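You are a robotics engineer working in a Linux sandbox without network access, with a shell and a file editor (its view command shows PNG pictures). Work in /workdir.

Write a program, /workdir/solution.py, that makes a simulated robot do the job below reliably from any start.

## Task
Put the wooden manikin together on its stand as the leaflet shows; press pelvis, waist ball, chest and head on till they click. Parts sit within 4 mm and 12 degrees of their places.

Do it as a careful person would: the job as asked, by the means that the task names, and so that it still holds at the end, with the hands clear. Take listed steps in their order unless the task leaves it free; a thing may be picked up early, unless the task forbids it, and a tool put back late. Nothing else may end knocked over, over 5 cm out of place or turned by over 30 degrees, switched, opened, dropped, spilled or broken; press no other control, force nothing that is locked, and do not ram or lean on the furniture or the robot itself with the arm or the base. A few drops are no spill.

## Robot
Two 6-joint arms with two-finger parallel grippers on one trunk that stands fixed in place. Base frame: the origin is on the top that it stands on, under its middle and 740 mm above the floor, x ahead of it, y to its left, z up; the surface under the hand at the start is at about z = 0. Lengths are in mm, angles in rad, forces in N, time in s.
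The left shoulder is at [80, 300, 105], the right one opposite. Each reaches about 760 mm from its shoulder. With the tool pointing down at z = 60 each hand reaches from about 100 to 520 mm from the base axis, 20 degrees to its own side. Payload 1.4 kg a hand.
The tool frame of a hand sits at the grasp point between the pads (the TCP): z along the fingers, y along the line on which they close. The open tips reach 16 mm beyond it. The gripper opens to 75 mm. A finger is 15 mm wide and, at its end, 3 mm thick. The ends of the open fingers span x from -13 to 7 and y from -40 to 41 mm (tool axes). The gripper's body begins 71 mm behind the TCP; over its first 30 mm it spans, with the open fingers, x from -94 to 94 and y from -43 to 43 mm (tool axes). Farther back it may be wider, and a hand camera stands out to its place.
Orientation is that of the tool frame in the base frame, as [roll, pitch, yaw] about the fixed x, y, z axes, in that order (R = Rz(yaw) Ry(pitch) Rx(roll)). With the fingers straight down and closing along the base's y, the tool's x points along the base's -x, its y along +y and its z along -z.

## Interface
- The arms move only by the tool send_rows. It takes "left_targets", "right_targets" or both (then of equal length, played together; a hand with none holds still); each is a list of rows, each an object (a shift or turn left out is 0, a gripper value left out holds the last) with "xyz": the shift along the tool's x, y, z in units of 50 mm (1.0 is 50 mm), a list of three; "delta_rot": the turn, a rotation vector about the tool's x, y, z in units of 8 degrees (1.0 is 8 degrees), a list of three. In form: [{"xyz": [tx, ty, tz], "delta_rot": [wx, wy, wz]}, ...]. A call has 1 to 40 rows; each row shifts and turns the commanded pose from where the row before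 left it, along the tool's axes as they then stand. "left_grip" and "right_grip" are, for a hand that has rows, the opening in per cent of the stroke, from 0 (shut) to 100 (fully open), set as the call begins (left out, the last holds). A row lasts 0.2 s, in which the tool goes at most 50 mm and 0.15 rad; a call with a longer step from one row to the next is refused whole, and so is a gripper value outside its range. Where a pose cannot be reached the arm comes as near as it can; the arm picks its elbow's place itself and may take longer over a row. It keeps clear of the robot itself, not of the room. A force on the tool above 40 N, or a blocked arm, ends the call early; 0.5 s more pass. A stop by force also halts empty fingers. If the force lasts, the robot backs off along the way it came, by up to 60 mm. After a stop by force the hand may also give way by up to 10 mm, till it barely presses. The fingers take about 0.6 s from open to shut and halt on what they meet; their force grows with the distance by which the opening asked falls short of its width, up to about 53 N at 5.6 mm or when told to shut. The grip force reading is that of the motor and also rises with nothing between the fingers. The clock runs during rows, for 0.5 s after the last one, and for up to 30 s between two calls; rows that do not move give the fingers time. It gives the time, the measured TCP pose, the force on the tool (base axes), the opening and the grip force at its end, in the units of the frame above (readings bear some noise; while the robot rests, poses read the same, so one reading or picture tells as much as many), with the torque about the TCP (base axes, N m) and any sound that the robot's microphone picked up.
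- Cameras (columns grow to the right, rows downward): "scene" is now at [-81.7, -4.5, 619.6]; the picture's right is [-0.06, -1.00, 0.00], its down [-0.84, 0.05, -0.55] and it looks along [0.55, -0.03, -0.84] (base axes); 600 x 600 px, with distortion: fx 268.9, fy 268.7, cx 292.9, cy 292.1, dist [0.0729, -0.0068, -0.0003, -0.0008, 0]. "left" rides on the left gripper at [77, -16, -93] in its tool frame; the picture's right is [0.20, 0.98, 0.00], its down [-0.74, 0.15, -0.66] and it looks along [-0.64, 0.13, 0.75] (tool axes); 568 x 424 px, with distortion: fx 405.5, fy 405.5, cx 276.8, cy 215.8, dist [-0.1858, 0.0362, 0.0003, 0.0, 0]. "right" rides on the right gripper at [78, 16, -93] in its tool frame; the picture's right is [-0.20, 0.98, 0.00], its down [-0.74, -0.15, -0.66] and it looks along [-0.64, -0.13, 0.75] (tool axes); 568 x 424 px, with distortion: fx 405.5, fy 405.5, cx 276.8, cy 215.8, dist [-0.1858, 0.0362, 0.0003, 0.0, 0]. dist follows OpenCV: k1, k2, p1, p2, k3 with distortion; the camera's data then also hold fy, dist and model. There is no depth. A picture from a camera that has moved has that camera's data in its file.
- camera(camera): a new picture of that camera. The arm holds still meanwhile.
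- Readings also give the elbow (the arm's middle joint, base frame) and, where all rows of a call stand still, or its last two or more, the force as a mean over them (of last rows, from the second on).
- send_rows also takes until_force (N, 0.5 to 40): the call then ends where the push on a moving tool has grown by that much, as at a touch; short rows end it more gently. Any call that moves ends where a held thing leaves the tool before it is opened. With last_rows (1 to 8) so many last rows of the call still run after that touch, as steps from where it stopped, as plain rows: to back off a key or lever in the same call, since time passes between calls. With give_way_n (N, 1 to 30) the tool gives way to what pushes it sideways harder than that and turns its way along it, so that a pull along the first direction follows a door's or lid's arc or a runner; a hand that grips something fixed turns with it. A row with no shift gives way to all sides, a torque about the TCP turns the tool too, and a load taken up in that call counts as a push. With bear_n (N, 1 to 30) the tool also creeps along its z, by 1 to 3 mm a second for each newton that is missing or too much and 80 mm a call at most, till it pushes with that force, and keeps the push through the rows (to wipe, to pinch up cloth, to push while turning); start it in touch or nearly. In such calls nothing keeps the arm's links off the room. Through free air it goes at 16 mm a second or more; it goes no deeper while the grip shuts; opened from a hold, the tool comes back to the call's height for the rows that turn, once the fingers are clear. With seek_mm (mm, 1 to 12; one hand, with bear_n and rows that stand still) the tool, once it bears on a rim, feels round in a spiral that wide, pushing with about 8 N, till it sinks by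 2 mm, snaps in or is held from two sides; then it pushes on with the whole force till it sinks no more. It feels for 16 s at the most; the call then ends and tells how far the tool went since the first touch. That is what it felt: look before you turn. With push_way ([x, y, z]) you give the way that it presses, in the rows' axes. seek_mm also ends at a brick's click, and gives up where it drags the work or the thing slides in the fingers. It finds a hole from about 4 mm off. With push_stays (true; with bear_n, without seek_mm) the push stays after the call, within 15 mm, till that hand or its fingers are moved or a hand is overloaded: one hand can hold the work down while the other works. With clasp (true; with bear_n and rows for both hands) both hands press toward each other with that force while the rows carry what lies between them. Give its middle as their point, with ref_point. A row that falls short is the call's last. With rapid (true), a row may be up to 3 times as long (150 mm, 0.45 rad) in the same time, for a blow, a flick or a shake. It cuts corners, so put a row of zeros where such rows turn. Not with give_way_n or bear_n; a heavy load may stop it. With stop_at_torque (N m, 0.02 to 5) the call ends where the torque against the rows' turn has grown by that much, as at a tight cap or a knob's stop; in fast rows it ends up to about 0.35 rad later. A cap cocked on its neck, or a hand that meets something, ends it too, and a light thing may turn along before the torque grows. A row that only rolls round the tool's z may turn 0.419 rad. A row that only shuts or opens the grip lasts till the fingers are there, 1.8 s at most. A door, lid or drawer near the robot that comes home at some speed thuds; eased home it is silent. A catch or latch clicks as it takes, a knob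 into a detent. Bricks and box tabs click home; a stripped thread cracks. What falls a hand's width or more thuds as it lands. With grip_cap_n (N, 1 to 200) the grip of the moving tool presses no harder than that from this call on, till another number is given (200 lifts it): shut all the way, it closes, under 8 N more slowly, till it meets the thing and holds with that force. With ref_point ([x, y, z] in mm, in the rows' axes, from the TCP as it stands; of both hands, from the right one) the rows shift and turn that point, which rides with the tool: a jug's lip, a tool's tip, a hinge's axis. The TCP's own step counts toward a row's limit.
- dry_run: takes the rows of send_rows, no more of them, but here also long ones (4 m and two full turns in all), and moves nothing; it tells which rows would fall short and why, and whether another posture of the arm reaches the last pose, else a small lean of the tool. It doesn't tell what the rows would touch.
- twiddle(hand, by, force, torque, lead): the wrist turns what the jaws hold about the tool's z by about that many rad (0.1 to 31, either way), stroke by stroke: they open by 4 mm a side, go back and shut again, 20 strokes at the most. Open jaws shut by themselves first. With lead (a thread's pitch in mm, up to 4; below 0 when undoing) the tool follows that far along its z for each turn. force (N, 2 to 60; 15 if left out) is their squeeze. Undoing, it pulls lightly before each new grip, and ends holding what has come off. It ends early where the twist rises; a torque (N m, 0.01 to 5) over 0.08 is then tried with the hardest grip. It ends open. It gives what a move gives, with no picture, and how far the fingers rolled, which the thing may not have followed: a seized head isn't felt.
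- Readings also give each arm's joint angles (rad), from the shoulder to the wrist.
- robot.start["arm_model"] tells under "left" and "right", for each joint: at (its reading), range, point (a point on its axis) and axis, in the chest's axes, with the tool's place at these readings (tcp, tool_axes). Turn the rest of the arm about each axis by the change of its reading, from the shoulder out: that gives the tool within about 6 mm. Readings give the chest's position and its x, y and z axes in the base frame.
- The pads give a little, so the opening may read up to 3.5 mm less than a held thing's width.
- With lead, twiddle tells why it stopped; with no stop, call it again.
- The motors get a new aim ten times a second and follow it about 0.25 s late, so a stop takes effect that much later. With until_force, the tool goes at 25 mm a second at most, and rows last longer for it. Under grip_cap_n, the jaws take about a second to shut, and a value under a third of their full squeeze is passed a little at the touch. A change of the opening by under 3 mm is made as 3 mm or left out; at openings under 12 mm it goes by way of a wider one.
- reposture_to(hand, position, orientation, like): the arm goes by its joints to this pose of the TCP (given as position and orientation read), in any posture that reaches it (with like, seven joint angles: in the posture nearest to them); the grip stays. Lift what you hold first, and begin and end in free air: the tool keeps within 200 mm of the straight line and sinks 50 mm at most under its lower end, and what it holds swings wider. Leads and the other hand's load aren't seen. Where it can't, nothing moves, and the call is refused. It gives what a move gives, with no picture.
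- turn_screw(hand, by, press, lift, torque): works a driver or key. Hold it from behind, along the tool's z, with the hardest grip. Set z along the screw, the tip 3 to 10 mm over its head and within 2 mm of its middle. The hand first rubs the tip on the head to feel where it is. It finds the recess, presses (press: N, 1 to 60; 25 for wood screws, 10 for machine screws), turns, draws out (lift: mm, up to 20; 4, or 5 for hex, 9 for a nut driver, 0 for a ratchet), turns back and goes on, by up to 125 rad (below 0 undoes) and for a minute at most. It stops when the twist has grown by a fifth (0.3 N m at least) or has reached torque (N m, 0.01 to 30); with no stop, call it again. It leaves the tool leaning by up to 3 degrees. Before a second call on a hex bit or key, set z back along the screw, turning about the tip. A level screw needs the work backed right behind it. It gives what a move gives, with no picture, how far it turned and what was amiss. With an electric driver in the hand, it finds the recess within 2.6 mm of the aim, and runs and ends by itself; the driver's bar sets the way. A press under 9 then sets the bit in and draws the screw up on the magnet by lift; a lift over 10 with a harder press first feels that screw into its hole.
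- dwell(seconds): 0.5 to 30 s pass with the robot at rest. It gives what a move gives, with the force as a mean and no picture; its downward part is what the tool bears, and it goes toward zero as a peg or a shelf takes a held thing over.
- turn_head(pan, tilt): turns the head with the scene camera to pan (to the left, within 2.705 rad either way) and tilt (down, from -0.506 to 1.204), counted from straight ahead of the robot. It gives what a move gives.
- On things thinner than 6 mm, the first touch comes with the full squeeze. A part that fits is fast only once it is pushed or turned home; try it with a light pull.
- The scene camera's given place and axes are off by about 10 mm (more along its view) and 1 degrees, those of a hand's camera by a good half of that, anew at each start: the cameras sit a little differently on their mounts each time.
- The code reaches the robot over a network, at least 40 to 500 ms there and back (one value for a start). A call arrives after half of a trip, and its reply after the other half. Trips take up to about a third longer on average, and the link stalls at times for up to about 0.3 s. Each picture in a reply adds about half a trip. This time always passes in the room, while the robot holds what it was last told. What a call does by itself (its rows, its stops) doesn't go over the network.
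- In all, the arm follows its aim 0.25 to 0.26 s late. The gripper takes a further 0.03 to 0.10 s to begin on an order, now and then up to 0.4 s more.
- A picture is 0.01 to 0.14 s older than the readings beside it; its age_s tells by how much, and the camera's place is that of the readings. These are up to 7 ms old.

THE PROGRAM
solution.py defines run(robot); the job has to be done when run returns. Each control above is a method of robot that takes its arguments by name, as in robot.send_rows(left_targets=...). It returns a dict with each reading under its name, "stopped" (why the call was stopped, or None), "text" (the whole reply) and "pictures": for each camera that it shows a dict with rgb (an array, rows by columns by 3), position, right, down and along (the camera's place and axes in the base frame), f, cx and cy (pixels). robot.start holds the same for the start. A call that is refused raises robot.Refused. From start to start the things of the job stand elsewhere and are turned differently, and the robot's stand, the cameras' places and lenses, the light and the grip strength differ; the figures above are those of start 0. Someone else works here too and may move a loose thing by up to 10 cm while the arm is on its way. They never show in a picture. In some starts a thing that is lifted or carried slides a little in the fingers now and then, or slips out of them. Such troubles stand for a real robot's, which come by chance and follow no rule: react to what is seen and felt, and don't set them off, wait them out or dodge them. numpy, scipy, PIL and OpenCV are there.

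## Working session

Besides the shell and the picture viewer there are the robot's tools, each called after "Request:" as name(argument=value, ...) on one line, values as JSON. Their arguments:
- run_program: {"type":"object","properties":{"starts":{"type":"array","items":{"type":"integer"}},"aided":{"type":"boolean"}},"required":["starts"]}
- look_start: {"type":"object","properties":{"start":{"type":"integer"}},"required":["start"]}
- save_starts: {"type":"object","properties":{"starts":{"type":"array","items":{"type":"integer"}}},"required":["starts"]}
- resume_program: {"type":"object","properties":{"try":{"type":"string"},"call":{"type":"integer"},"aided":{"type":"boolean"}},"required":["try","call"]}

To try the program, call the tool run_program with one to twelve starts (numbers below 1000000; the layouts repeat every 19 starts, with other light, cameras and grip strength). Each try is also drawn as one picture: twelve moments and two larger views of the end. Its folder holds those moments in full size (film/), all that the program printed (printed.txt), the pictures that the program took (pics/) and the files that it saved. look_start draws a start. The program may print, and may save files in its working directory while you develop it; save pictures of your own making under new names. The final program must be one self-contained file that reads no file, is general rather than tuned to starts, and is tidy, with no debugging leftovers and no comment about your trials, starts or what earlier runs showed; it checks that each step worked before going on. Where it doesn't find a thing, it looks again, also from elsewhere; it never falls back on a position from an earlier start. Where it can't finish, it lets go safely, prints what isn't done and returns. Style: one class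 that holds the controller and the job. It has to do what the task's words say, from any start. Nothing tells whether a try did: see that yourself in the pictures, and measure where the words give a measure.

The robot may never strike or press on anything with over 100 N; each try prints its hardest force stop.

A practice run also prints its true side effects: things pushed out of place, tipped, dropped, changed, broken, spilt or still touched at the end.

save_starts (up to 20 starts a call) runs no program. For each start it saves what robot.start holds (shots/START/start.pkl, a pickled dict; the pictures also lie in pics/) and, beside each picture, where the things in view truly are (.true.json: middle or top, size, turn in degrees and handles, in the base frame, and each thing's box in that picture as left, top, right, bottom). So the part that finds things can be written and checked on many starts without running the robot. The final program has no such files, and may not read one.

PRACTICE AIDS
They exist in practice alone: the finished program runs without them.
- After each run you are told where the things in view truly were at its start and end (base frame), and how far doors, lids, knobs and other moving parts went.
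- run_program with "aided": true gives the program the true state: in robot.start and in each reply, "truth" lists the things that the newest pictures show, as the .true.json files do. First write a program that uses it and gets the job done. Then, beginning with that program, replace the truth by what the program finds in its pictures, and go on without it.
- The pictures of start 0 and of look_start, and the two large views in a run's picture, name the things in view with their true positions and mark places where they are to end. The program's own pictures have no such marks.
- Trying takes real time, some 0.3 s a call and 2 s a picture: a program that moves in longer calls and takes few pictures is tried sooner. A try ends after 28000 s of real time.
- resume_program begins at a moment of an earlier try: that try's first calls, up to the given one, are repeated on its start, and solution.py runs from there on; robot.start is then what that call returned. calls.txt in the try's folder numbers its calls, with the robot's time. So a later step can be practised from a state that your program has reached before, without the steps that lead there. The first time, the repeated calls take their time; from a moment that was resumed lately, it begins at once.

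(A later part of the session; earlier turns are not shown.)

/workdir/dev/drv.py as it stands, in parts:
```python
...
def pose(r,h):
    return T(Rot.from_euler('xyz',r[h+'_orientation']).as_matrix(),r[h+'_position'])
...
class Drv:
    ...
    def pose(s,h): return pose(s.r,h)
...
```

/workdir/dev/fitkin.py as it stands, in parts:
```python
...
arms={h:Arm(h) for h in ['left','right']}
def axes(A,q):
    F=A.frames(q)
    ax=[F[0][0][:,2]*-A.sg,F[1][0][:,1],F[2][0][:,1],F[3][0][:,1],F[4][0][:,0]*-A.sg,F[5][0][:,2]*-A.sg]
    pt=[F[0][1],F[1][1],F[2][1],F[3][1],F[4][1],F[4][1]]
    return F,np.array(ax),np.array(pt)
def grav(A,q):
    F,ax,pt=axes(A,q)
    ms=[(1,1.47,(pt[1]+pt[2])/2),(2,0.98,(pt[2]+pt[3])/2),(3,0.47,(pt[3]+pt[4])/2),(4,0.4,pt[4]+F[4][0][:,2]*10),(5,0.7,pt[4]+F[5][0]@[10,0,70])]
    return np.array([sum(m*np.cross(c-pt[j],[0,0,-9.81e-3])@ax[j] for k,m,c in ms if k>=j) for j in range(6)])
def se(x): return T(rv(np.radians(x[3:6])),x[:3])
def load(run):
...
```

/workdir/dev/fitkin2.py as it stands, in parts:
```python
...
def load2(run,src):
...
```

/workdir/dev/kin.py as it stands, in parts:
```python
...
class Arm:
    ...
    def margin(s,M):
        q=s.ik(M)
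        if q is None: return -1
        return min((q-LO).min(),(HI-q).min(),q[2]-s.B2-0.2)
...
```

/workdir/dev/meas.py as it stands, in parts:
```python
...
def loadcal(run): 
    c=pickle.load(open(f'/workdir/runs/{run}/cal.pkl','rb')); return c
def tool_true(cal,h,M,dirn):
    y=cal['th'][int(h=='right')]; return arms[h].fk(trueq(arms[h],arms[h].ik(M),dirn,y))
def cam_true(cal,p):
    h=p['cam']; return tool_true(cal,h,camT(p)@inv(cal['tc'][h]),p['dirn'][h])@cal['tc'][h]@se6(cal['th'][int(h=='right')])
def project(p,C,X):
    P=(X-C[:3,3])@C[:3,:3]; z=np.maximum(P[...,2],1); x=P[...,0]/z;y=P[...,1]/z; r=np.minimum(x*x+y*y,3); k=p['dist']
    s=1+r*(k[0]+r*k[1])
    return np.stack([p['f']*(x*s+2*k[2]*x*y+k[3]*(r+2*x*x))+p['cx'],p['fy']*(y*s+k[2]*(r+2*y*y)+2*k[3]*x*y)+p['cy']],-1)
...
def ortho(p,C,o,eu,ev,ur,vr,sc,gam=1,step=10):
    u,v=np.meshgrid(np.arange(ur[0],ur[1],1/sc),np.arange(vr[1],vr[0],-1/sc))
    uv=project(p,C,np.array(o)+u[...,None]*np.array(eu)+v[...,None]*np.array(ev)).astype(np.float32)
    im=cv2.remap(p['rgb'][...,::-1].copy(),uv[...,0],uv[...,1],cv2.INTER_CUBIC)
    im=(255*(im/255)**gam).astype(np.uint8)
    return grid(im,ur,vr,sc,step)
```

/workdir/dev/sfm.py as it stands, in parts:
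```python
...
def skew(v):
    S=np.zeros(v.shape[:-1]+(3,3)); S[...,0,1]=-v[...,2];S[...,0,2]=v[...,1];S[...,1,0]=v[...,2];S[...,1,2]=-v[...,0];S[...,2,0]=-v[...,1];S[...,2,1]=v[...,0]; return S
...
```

View /workdir/tmp/a.png

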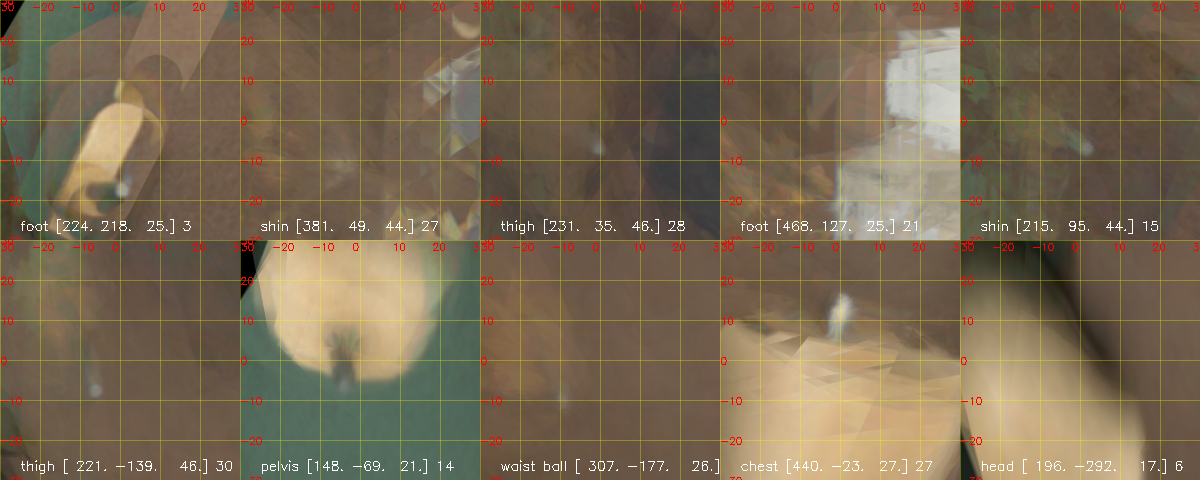

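```bash
cd /workdir/dev; cat > fitkin3.py <<'EOF'
import sys
sys.argv,runs=sys.argv[:1],sys.argv[1:]
from fitkin2 import *
for run in runs:
  D,tc=load2(run,'c')
  for use,nb in [(['tau','dirn'],0),(['tau','dirn'],3),(['tau','dirn'],6),(['tau','dirn','te'],3)]:
    def res(x,prior=True):
        G=se(x[:6]); r=[]; z=x[37:].reshape(-1,6); B=se(x[31:37]*(np.arange(6)<nb))
        for d in D:
            y=x[7:31].reshape(2,-1)[int(d['h']=='right')]
            q=d['q']+np.radians(y[6:12]+sum(z[i]*d[u] for i,u in enumerate(use)))
            P=arms[d['h']].fk(q)@tc[d['h']]@se(y[:6])
            if d['h']=='right': P=B@P
            C=d['C'].copy(); C[:3,3]=(C[:3,3]-[350,0,100])*(1+x[6]/100)+[350,0,100]; C=G@C
            E=inv(C)@P
            r.append(d['W']@np.r_[E[:3,3],Rot.from_matrix(E[:3,:3]).as_rotvec()])
        r=np.array(r)
        return np.r_[r.ravel(),x*0.05] if prior else r
    s=least_squares(res,np.zeros(37+6*len(use)),method='lm')
    r=res(s.x,False); print(use,'rms px',np.sqrt((r**2).sum(1).mean()).round(2),*s.x[31:].reshape(-1,6),'\n   ',*s.x[7:31].reshape(2,12)[:,6:])
EOF
python3 fitkin3.py ../runs/005_start0 ../runs/005_start6
```

```text
['tau', 'dirn'] rms px 0.57 [0. 0. 0. 0. 0. 0.] [ 0.    0.03  0.14  0.14  0.71 -0.84] [-0.12 -0.01  0.    0.01 -0.06 -0.01] 
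    [ 2.    0.53 -0.69 -2.39  0.15  1.91] [-1.23  0.56 -0.32  2.3   2.44 -0.89]
['tau', 'dirn'] rms px 0.55 [-0.53  0.49 -5.16  0.    0.    0.  ] [ 0.    0.04  0.13  0.13  0.79 -1.05] [-0.12 -0.01  0.    0.01 -0.06 -0.  ] 
    [ 2.06  0.55 -0.23 -2.76  0.15  1.87] [-1.36  0.46 -0.49  2.51  2.44 -0.9 ]
['tau', 'dirn'] rms px 0.53 [-0.1   1.12 -3.52  0.08  0.42 -0.3 ] [ 0.    0.04  0.12  0.15  0.87 -0.73] [-0.12 -0.01  0.    0.01 -0.06 -0.  ] 
    [ 2.12  0.66 -0.11 -2.77  0.14  1.86] [-1.08  0.25 -0.34  2.49  2.45 -0.92]
['tau', 'dirn', 'te'] rms px 0.54 [-0.57  0.43 -5.2   0.    0.    0.  ] [ 0.    0.03  0.14  0.13  0.81 -1.02] [-0.12 -0.01 -0.    0.01 -0.06  0.  ] [ 0.   -0.01 -0.   -0.01  0.09  0.14] 
    [ 2.06  0.57 -0.31 -2.73  0.15  1.86] [-1.37  0.46 -0.56  2.54  2.43 -0.92]
['tau', 'dirn'] rms px 0.56 [0. 0. 0. 0. 0. 0.] [ 0.    0.05  0.15 -0.03  0.66  1.81] [-0.11 -0.01 -0.   -0.   -0.06 -0.03] 
    [ 0.62  0.6  -1.03 -0.3   1.08  3.06] [-0.69  0.35 -0.27 -0.34 -1.1  -2.25]
['tau', 'dirn'] rms px 0.54 [ 0.07 -2.23  3.6   0.    0.    0.  ] [ 0.    0.04  0.18 -0.03  0.61  1.62] [-0.11 -0.01  0.    0.   -0.06 -0.04] 
    [ 0.66  0.66 -1.48 -0.12  1.09  3.26] [-0.59  0.49 -0.27 -0.56 -1.1  -2.2 ]
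['tau', 'dirn'] rms px 0.5 [ 0.39 -1.85  1.72  0.24 -0.54 -0.26] [0.   0.04 0.18 0.02 0.85 0.9 ] [-0.11 -0.01  0.   -0.   -0.06 -0.04] 
    [ 0.85  0.55 -1.47 -0.13  1.11  3.34] [-0.51  0.81 -0.28 -0.61 -1.1  -2.19]
['tau', 'dirn', 'te'] rms px 0.5 [ 0.07 -1.95  4.28  0.    0.    0.  ] [0.   0.04 0.17 0.02 0.7  0.06] [-0.1  -0.01 -0.   -0.   -0.06 -0.05] [ 0.04 -0.05  0.05 -0.11  0.13 -0.47] 
    [ 0.62  0.6  -1.44 -0.11  1.08  3.19] [-0.59  0.45 -0.17 -0.62 -1.09 -2.22]
```

```bash
cd /workdir/dev; cat > dims.py <<'EOF'
from meas import *
cal=loadcal('005_start0')
L=pickle.load(open('../runs/009_start0/log.pkl','rb'))
def C_of(i):
    p=L[i]; h='left' if i<27 else 'right'
    return inv(tool_true(cal,h,pose(p['r'],h),p['dirn'][h]))@cam_true(cal,p)
def side(i,o,ur,vr,sc=8):
    C=C_of(i); v=C[:3,3]-o; print(i,v); eu=np.array([-v[1],v[0],0]);eu/=np.linalg.norm(eu)
    return ortho(L[i],C,o,eu,[0,0,-1],ur,vr,sc,0.8,5)
def under(i,o,ur,vr,sc=8): return ortho(L[i],C_of(i),o,[1,0,0],[0,1,0],ur,vr,sc,0.8,5)
def cat(rows):
    W=max(sum(i.shape[1] for i in r) for r in rows)
    out=[]
    for r in rows:
        H=max(i.shape[0] for i in r); m=np.hstack([np.pad(i,((0,H-i.shape[0]),(0,0),(0,0))) for i in r]); out.append(np.pad(m,((0,0),(0,W-m.shape[1]),(0,0))))
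    return np.vstack(out)
if __name__=='__main__':
    cv2.imwrite('../tmp/a.png',cat([[side(14,[-3,0,49],(-18,18),(-5,75)),side(15,[-3,0,49],(-18,18),(-5,75)),side(23,[-3,0,52],(-18,18),(-5,75)),side(24,[-3,0,52],(-18,18),(-5,75)),side(43,[-3,0,25],(-35,35),(-5,50))],
      [side(5,[12,0,14],(-30,30),(-5,40)),under(2,[12,0,14],(-30,30),(-15,15)),under(12,[-3,0,49],(-12,12),(-12,12)),under(39,[-3,0,25],(-25,25),(-35,35))]]))
EOF
python3 dims.py
```

```text
14 [  40.29 -172.36  -37.96]
15 [-172.67  -80.12  -42.65]
23 [  38.46 -171.55  -43.43]
24 [-169.72  -78.45  -45.53]
43 [162.42  -8.41 -21.04]
5 [  21.58 -173.82   -6.16]
```

View /workdir/tmp/a.png

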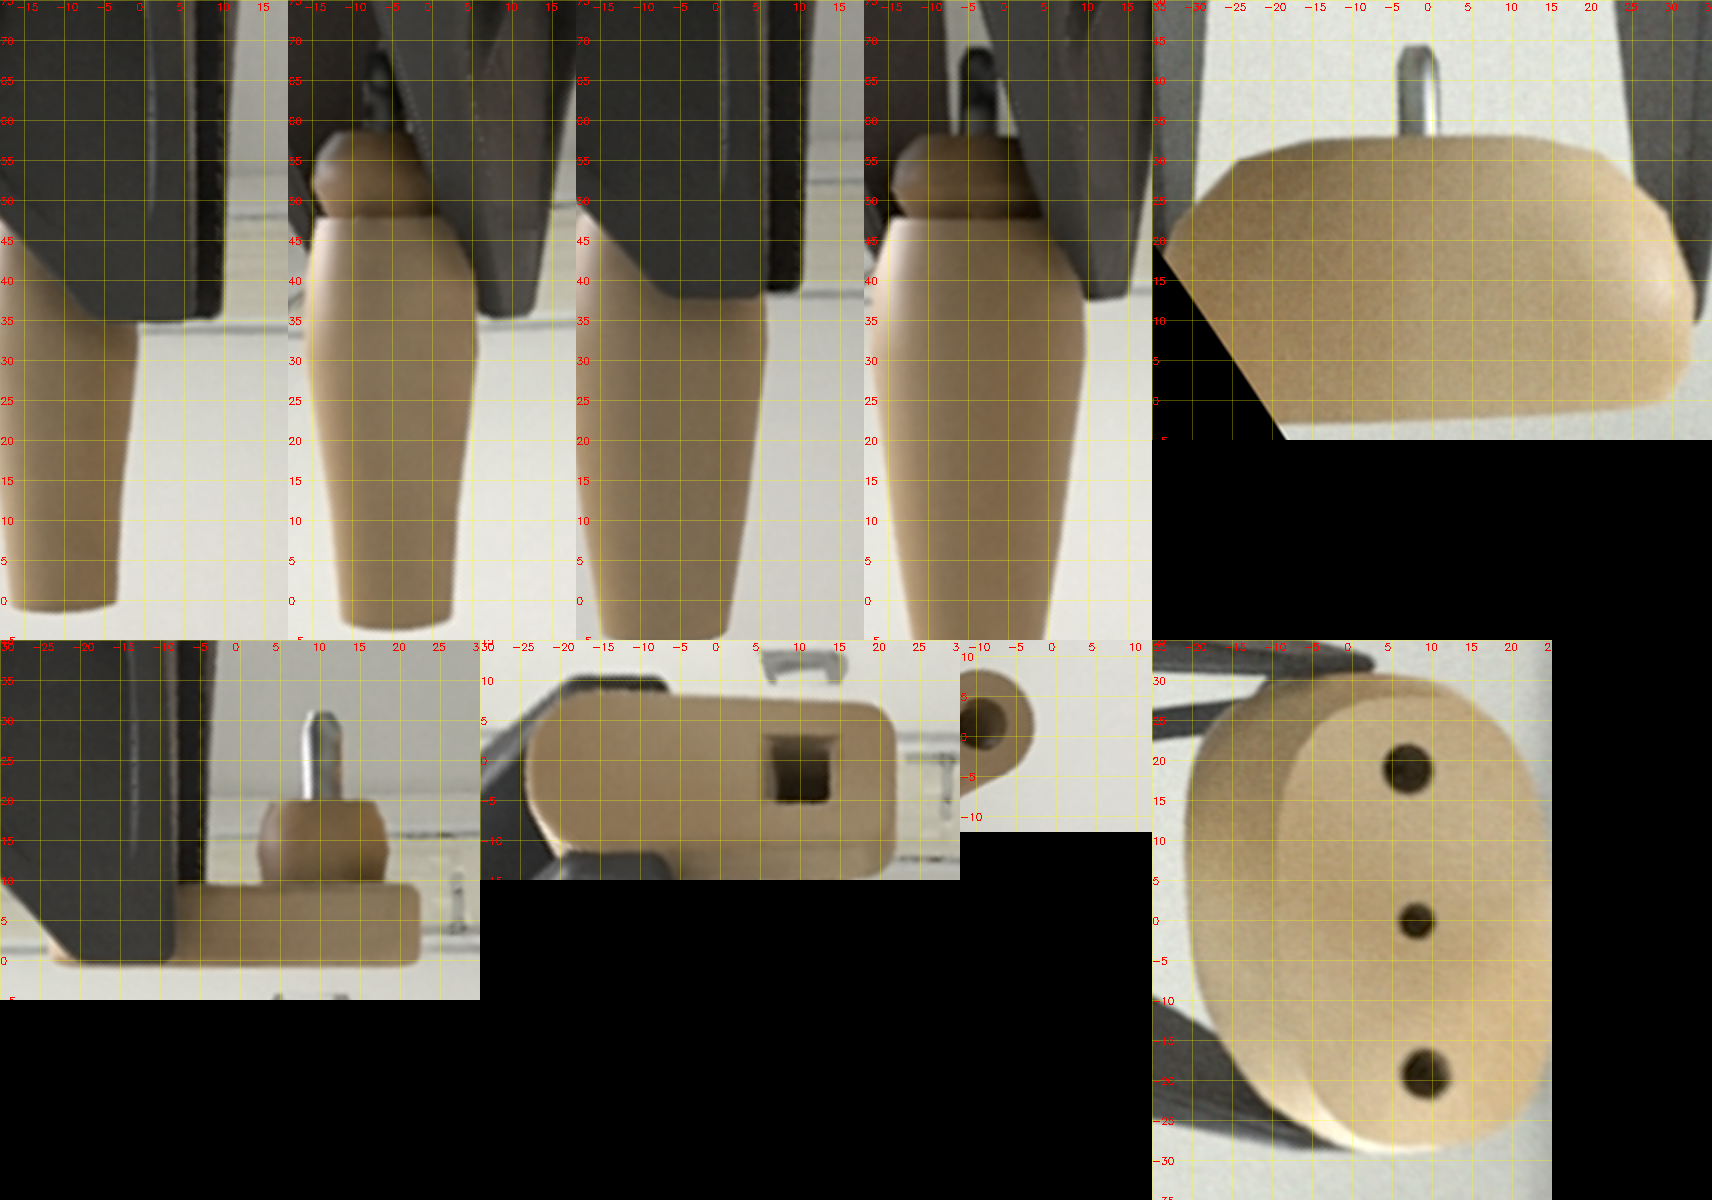

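```bash
cd /workdir
cd dev; cat > design.py <<'EOF'
from meas import *
rng=np.random.default_rng(0)
cal=loadcal('005_start0'); p0=pickle.load(open('../shots/0/start.pkl','rb'))['pictures']['left']
HP=np.array([[x,y,z] for x,z in[(6,16),(-96,-52),(9,-88),(-96,-112),(102,-108),(85,-128),(-115,-190),(-10,-190)] for y in(-45,45)],float)
def vis(h,C,X):
    P=(X-C[:3,3])@C[:3,:3]; uv=project(p0,C,X); u,v=uv.T
    ok=(P[:,2]>60)&(np.abs(P[:,0])<P[:,2])&(np.abs(P[:,1])<P[:,2])&(u>10)&(u<558)&(v>10)&(v<414)
    return ok&~((v>150)&(((u<185)&(u>150-(v-150)*1.1))|((u>365)&(u<420+(v-150)*.8)))),P
def leaf(sx,sy):
    t=rng.uniform(0,1,60); return np.c_[sx+175+193*t,sy+rng.uniform(-200,200,60),9+265*t]
LF=[leaf(335,-40),leaf(335,-160),leaf(285,10)]
gx,gy=np.meshgrid(np.arange(70,540,30),np.arange(-450,350,30)); G=np.c_[gx.ravel(),gy.ravel(),25+0*gx.ravel()]
G=G[np.hypot(G[:,0]-60,np.abs(G[:,1])-300)>110]
def jac(h,q):
    A=arms[h]; F,ax,pt=axes(A,q); M=T(*F[-1])@cal['tc'][h]
    J=np.zeros((6,15)); J[:3,:3]=M[:3,:3]; J[3:,3:6]=M[:3,:3]; J[:,6:12]=np.r_[np.cross(ax,M[:3,3]-pt).T,ax.T]; J[:3,12:]=np.eye(3)
    return M,J
cands={}
for h in arms:
    A=arms[h]; cs=[]
    while len(cs)<3000:
        q=rng.uniform([-0.3,-0.8,0.6,-0.5,0.5,-1.9],[1.25,1.0,2.4,1.42,2.6,1.9]); M=A.fk(q); P=HP@M[:3,:3].T+M[:3,3]
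        if not(200<P[:,2].min()<330) or P[:,0].max()>500 or (P[:,1]*A.sg).min()<-130 or (P[:,1]*A.sg).max()>500 or P[:,0].min()<100: continue
        C,J=jac(h,q); Hs=[]
        for X in LF:
            ok,P=vis(h,C,X); n=np.array([-0.81,0,0.59]); d=C[:3,3]-X; ok&=d@n/np.linalg.norm(d,axis=1)>0.6
            P=P[ok]; Jp=np.zeros((len(P),2,3));Jp[:,0,0]=Jp[:,1,1]=1/P[:,2];Jp[:,:,2]=-P[:,:2]/P[:,2:]**2;Jp=400*Jp@C[:3,:3].T
            Jc=np.concatenate([-Jp,Jp@skew(X[ok]-C[:3,3])],2).reshape(-1,6)
            H=np.linalg.inv(np.linalg.inv(Jc.T@Jc/0.3**2*(ok.sum()>12)+1e-9*np.eye(6))+np.diag([.25**2]*3+[.0008**2]*3))
            Jl=-np.block([[np.eye(3),-skew(C[:3,3]-[600,-80,140])],[np.zeros((3,3)),np.eye(3)]]); Jf=np.zeros((6,36)); k=15*(h=='right'); Jf[:,k:k+15]=J; Jf[:,30:]=Jl
            Hs.append(Jf.T@H@Jf)
        ok,P=vis(h,C,G); d=C[:3,3]-G; dist=np.linalg.norm(d,axis=1); w=ok*(d[:,2]/dist>0.5)*np.minimum(1,(330/dist)**2)
        cs.append((q,np.array(Hs),w))
    cands[h]=cs
pw=np.r_[np.tile([1/4**2,1/4**2,1/8**2]+[1/0.012**2]*3+[1/0.03**2]*6+[1/7**2]*3,2),[1e-6]*6]
Q=np.zeros((36,36)); n=0
for k in range(400):
    p=np.r_[rng.uniform([150,-250,30],[460,150,300])]; Js=[]
    for h in arms:
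        b=arms[h].base; M=T(ori(np.degrees(np.arctan2(p[1]-b[1],p[0]-b[0]))+rng.uniform(-50,50),rng.uniform(0,90)),p)
        if arms[h].margin(M)<0: break
        C,J=jac(h,arms[h].ik(M)); Js.append(J[:3]-skew(p-C[:3,3])@J[3:])
    else: D=np.c_[Js[0],-Js[1],np.zeros((3,6))]; Q+=D.T@D; n+=1
Q/=n
sel={h:[] for h in arms}
def state(skip=None):
    H=np.array([np.diag(pw)]*3); cov={h:np.zeros(len(G)) for h in arms}
    for h in arms:
        for k,i in enumerate(sel[h]):
            if (h,k)!=skip: H=H+cands[h][i][1]; cov[h]=cov[h]+cands[h][i][2]
    return H,cov
HS={h:np.array([c[1] for c in cands[h]]) for h in arms}; WS={h:np.array([c[2] for c in cands[h]]) for h in arms}
def best(h,skip=None):
    H,cov=state(skip); o='left' if h=='right' else 'right'
    err=np.sqrt(np.einsum('ncij,ji->n',np.linalg.inv(H+HS[h]),Q)/3)
    c=(1/(0.4+cov[h]+cov[o]+WS[h])).mean(1)+0.3*(1/(1+cov[h]+WS[h])).mean(1)
    i=np.argmin(np.log(err)+1.5*np.log(c)); return i,err[i],c[i]
for k in range(14):
    for h in arms: i,e,c=best(h); sel[h].append(i)
print(e,c)
for k in range(14):
    for h in arms: sel[h][k],e,c=best(h,(h,k))
print(e,c); H,cov=state(); print(np.percentile(cov['left']+cov['right'],[0,5,25,50]))
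out={}
for h in arms:
    qs=[cands[h][i][0] for i in sel[h]]; cur=np.array([0,0,2,.5,1.57,0]); o=[]
    while qs:
        j=np.argmin([np.abs((q-cur)*[2,2,2,1,1,1]).max() for q in qs]); cur=qs.pop(j); o.append(np.degrees(cur).round().astype(int).tolist())
    out[h]=o
print(out)
EOF
time python3 design.py
```

```text
0.764360426442836 0.3518750956624611
0.8084183960257592 0.32496630441341157
[0.32 2.08 3.59 4.71]
{'left': [[13, -34, 106, 80, 106, -76], [52, 18, 74, 75, 131, -106], [64, 21, 63, 81, 120, -55], [42, 33, 40, 70, 108, 10], [45, 6, 77, 68, 49, 56], [38, 4, 87, 78, 36, 65], [36, -6, 88, 63, 48, 86], [51, 7, 86, 46, 31, 75], [25, -30, 109, 80, 76, 103], [25, -30, 109, 80, 76, 103], [11, -9, 85, 80, 31, 80], [11, -9, 85, 80, 31, 80], [-12, -4, 88, 78, 34, 89], [23, -1, 123, -29, 41, 82]], 'right': [[4, -22, 116, 77, 32, 63], [-3, -31, 107, 65, 30, 92], [-4, -31, 107, 75, 62, 75], [43, -18, 91, 78, 88, 104], [44, 5, 89, 62, 50, 87], [44, 5, 89, 62, 50, 87], [19, 16, 77, 61, 39, 101], [37, -7, 124, -19, 115, 82], [53, 5, 77, 81, 110, -58], [34, 23, 52, 76, 95, -46], [-4, -18, 105, 65, 102, -105], [11, -27, 107, 81, 103, -106], [5, -40, 119, 80, 117, -100], [42, -2, 118, -6, 142, -78]]}
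real	0m22.137s
user	0m20.285s
sys	0m1.365s
```

```bash
cd /workdir/dev; mkdir -p src; cat > src/00_head.py <<'EOF'
"""Puts the wooden drawing manikin together on its stand.

Lengths are in mm, angles in rad. A pose is a 4 x 4 matrix. A part's own frame has its origin in the
middle of its underside and its z along its length.
"""
from itertools import combinations, product
from types import SimpleNamespace as Record

import cv2
import numpy as np
from scipy import ndimage, sparse
from scipy.spatial import ConvexHull
from scipy.spatial.transform import Rotation

HANDS = ("left", "right")
SIDE = {"left": 1.0, "right": -1.0}
OTHER = {"left": "right", "right": "left"}
UP = np.array([0.0, 0.0, 1.0])


# ---------------------------------------------------------------- poses

def turn(vector):
    """The rotation matrix of a rotation vector, or of each of several."""
    return Rotation.from_rotvec(np.asarray(vector, float)).as_matrix()


def turn_vector(matrix):
    return Rotation.from_matrix(matrix).as_rotvec()


def about(axis, angle):
    """The rotation matrix about axis 0, 1 or 2, for an angle or an array of angles."""
    angle = np.asarray(angle, float)
    i, j = (axis + 1) % 3, (axis + 2) % 3
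    matrix = np.zeros(angle.shape + (3, 3))
    matrix[..., axis, axis] = 1
    matrix[..., i, i] = matrix[..., j, j] = np.cos(angle)
    matrix[..., j, i] = np.sin(angle)
    matrix[..., i, j] = -np.sin(angle)
    return matrix


def make_pose(rotation=np.eye(3), position=(0, 0, 0)):
    rotation, position = np.asarray(rotation, float), np.asarray(position, float)
    pose = np.zeros(np.broadcast_shapes(rotation.shape[:-2], position.shape[:-1]) + (4, 4))
    pose[..., :3, :3], pose[..., :3, 3], pose[..., 3, 3] = rotation, position, 1
    return pose


def shift(vector):
    return make_pose(position=vector)


def inverse(pose):
    back = np.swapaxes(pose[..., :3, :3], -1, -2)
    return make_pose(back, -(back @ pose[..., :3, 3:])[..., 0])


def carry(pose, points):
    """Points given in a pose's frame, in the frame that the pose is given in."""
    return np.asarray(points, float) @ pose[:3, :3].T + pose[:3, 3]


def nudge(pose, step):
    """The pose shifted by step[:3] and turned about its own origin by step[3:], both in the base axes."""
    return make_pose(turn(step[3:]) @ pose[:3, :3], pose[:3, 3] + step[:3])


def deviation(pose, reference):
    """The nudge that takes the reference to the pose."""
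    return np.r_[pose[:3, 3] - reference[:3, 3], turn_vector(pose[:3, :3] @ reference[:3, :3].T)]


def unit(vector):
    vector = np.asarray(vector, float)
    return vector / np.maximum(np.linalg.norm(vector, axis=-1, keepdims=True), 1e-12)


def cross_matrix(vector):
    return np.cross(np.eye(3), np.asarray(vector, float)[..., None, :])


def angle_between(a, b):
    return np.arccos(np.clip(np.sum(unit(a) * unit(b), -1), -1, 1))


def hand_rotation(yaw, pitch, roll=0.0):
    """Fingers down, rolled about themselves, swung forward by pitch and then headed by yaw."""
    return about(2, yaw) @ about(1, np.pi - np.asarray(pitch, float)) @ about(2, roll)


EOF
cat > src/10_arm.py <<'EOF'
# ---------------------------------------------------------------- the arm

SHOULDER, UPPER_ARM, FOREARM, FOREARM_BEND, WRIST = 20.0, 264.0, 252.25, 0.2401, 74.0
TCP_OFFSET = np.array([44.0, 0.0, 166.2])
JOINT_LOW = np.array([-2.583, -1.536, 0.45, -1.536, 0.035, -2.059])
JOINT_HIGH = np.array([3.019, 2.059, 3.054, 1.536, 3.107, 2.059])
JOINT_SAG = np.radians([0, 0.04, 0.14, 0.1, 0.7, 0])              # per N m of load
JOINT_PLAY = np.radians([0.115, 0.01, 0, 0, 0.055, 0.02])
LINK_MASSES = ((1, 1.47, (0, 0, 132)), (2, 0.98, (-30, 0, 122)), (3, 0.47, (0, 0, 37)),
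               (4, 0.4, (0, 0, 10)), (5, 0.7, (-34, 0, -96)))

# An arm's errors: its camera's shift and turn on the mount, the joints' zeros and its foot's shift.
ERROR_SPREAD = np.r_[4, 4, 8, [0.012] * 3, [0.03] * 6, [7] * 3]
ERROR_COUNT = len(ERROR_SPREAD)


def arm_foot(hand):
    return np.array([60.0, 300.0 * SIDE[hand], 105.0])


def link_poses(hand, joints):
    """The poses of the six links; the last is the tool's."""
    q, side = np.moveaxis(np.asarray(joints, float), -1, 0), SIDE[hand]
    steps = ((about(2, -side * q[0]), arm_foot(hand)),
             (about(1, q[1]), (SHOULDER, 0, 0)),
             (about(1, q[2]), (0, 0, UPPER_ARM)),
             (about(1, q[3]), (-FOREARM * np.sin(FOREARM_BEND), 0, FOREARM * np.cos(FOREARM_BEND))),
             (about(0, -side * (q[4] - np.pi / 2)), (0, 0, WRIST)),
             (about(2, -side * q[5]), (0, 0, 0)))
    poses = [np.eye(4)]
    for rotation, position in steps:
        poses.append(poses[-1] @ make_pose(rotation, position))
    return poses[1:-1] + [poses[-1] @ shift(TCP_OFFSET)]


def joint_axes(hand, links):
    """Each joint's direction and a point on it."""
    side = SIDE[hand]
    ways = [links[i][..., :3, axis] * sign
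            for i, (axis, sign) in enumerate(((2, -side), (1, 1), (1, 1), (1, 1), (0, -side), (2, -side)))]
    return np.stack(ways, -2), np.stack([links[i][..., :3, 3] for i in (0, 1, 2, 3, 4, 4)], -2)


def solve_joints(hand, pose):
    """The joint angles that give a tool pose; nan where it is too far."""
    rotation, side = pose[..., :3, :3], SIDE[hand]
    wrist = pose[..., :3, 3] - rotation @ TCP_OFFSET - arm_foot(hand)
    heading = np.arctan2(wrist[..., 1], wrist[..., 0])
    local = about(2, -heading) @ rotation
    pitch = (np.arctan2(local[..., 0, 2], local[..., 2, 2]) + 0.8) % (2 * np.pi) - 0.8
    swing = np.arcsin(np.clip(-local[..., 1, 2], -1, 1))
    out = np.hypot(wrist[..., 0], wrist[..., 1]) - SHOULDER - WRIST * np.sin(pitch)
    up = wrist[..., 2] - WRIST * np.cos(pitch)
    cosine = (out ** 2 + up ** 2 - UPPER_ARM ** 2 - FOREARM ** 2) / (2 * UPPER_ARM * FOREARM)
    bend = np.arccos(np.where(np.abs(cosine) <= 1, cosine, np.nan))
    lean = np.arctan2(out, up) - np.arctan2(FOREARM * np.sin(bend), UPPER_ARM + FOREARM * np.cos(bend))
    rest = about(0, -swing) @ about(1, -pitch) @ local
    roll = np.arctan2(rest[..., 1, 0], rest[..., 0, 0])
    elbow = bend + FOREARM_BEND
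    return np.stack([-side * heading, lean, elbow, pitch - lean - elbow, np.pi / 2 - side * swing, -side * roll], -1)


def joint_room(joints):
    """How far the joint nearest to its end is from it; negative where the pose is out of reach."""
    return np.nan_to_num(np.minimum(joints - JOINT_LOW, JOINT_HIGH - joints).min(-1), nan=-1.0)


def sag(hand, joints):
    """How far the joints give under the arm's own weight."""
    links = link_poses(hand, joints)
    ways, points = joint_axes(hand, links)
    torque = 0.0
    for link, mass, middle in LINK_MASSES:
        lever = (links[link] @ np.r_[middle, 1])[..., None, :3] - points
        torque = torque + (np.cross(lever, UP * -9.81e-3 * mass) * ways).sum(-1) * (np.arange(6) <= link)
    return JOINT_SAG * torque


def true_links(hand, joints, play, errors):
    """Where the links truly are at these joint readings."""
    angles = joints + errors[6:12] + sag(hand, joints) - JOINT_PLAY * play
    return [shift(errors[12:]) @ link for link in link_poses(hand, angles)]


def true_camera(hand, joints, play, errors, mount):
    """Where the hand's camera truly is, and how that changes with each of the arm's errors."""
    links = true_links(hand, joints, play, errors)
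    pose = links[-1] @ mount @ make_pose(turn(errors[3:6]), errors[:3])
    ways, points = joint_axes(hand, links)
    change = np.zeros((6, ERROR_COUNT))
    change[:3, :3] = change[3:, 3:6] = pose[:3, :3]
    change[:, 6:12] = np.r_[np.cross(ways, pose[:3, 3] - points).T, ways.T]
    change[:3, 12:] = np.eye(3)
    return pose, change


EOF
cat > core0.py <<'EOF'
import pickle
for f in ['00_head','10_arm']: exec(open(f'/workdir/dev/src/{f}.py').read())
SURVEY={'left': [[13, -34, 106, 80, 106, -76], [52, 18, 74, 75, 131, -106], [64, 21, 63, 80, 120, -55], [42, 33, 40, 70, 108, 10], [45, 6, 77, 68, 49, 56], [38, 4, 87, 78, 36, 65], [36, -6, 88, 63, 48, 86], [51, 7, 86, 46, 31, 75], [25, -30, 109, 80, 76, 103], [11, -9, 85, 80, 31, 80], [-12, -4, 88, 78, 34, 89], [23, -1, 123, -29, 41, 82]], 'right': [[4, -22, 116, 77, 32, 63], [-3, -31, 107, 65, 30, 92], [-4, -31, 107, 75, 62, 75], [43, -18, 91, 78, 88, 104], [44, 5, 89, 62, 50, 87], [19, 16, 77, 61, 39, 101], [37, -7, 124, -19, 115, 82], [53, 5, 77, 80, 110, -58], [34, 23, 52, 76, 95, -46], [-4, -18, 105, 65, 102, -105], [11, -27, 107, 80, 103, -106], [5, -40, 119, 80, 117, -100], [42, -2, 118, -6, 142, -78]]}
PARK=[-25,-35,115,45,90,0]
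if __name__=='__main__':
    HP=np.array([[x,y,z] for x,z in[(6,16),(-96,-52),(9,-88),(-96,-112),(102,-108),(85,-128),(-115,-190),(-10,-190)] for y in(-45,45)],float)
    from kin import Arm
    for h in HANDS:
        qs=np.radians([PARK]+SURVEY[h]+[PARK]); print(link_poses(h,qs[0])[-1][:3,3], np.abs(link_poses(h,qs[3])[-1]-Arm(h).fk(qs[3])).max(),np.abs(solve_joints(h,link_poses(h,qs)[-1])-qs).max())
        from calib import grav,SAG
        print(sag(h,qs[3])-SAG*grav(Arm(h),qs[3]))
        for a,b in zip(qs[:-1],qs[1:]):
            P=np.concatenate([carry(M,HP) for M in link_poses(h,np.linspace(a,b,30))[-1]]); print(P.min(0).round(),P.max(0).round())
EOF
python3 core0.py
```

```text
[305.58601681 414.51864037 249.06030798] 0.0 6.661338147750939e-16
[ 0. -0.  0.  0. -0.  0.]
[118. 197. 204.] [336. 461. 460.]
[124. -59. 214.] [451. 428. 448.]
[ 151. -118.  203.] [450. 127. 416.]
[ 151. -118.  195.] [500. 127. 466.]
[128. -89. 213.] [500. 125. 468.]
[127. -84. 229.] [382. 170. 447.]
[132. -48. 229.] [382. 208. 470.]
[ 117. -128.  254.] [372. 208. 470.]
[ 112. -128.  207.] [364. 321. 446.]
[119.  63. 207.] [365. 321. 515.]
[168.  64. 267.] [413. 424. 515.]
[239. -20. 225.] [489. 424. 481.]
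[147. -20. 202.] [475. 461. 455.]
[ 305.59 -414.52  249.06] 0.0 7.771561172376096e-16
[ 0. -0.  0.  0.  0.  0.]
[ 114. -461.  172.] [351. -97. 452.]
[ 119. -368.  201.] [319. -97. 497.]
[ 127. -391.  231.] [ 317. -125.  497.]
[ 108. -391.  231.] [318.  -8. 467.]
[ 108. -256.  214.] [378.  93. 467.]
[ 141. -245.  214.] [480.  93. 432.]
[ 271. -245.  186.] [496.  46. 432.]
[ 172. -211.  162.] [474.  53. 436.]
[ 172. -225.  214.] [490.  20. 463.]
[ 219. -476.  203.] [495.  -5. 464.]
[ 141. -476.  203.] [ 399. -184.  416.]
[ 110. -454.  204.] [ 337. -184.  416.]
[ 110. -454.  204.] [478.  -6. 399.]
[ 147. -461.  205.] [486.  -6. 454.]
```

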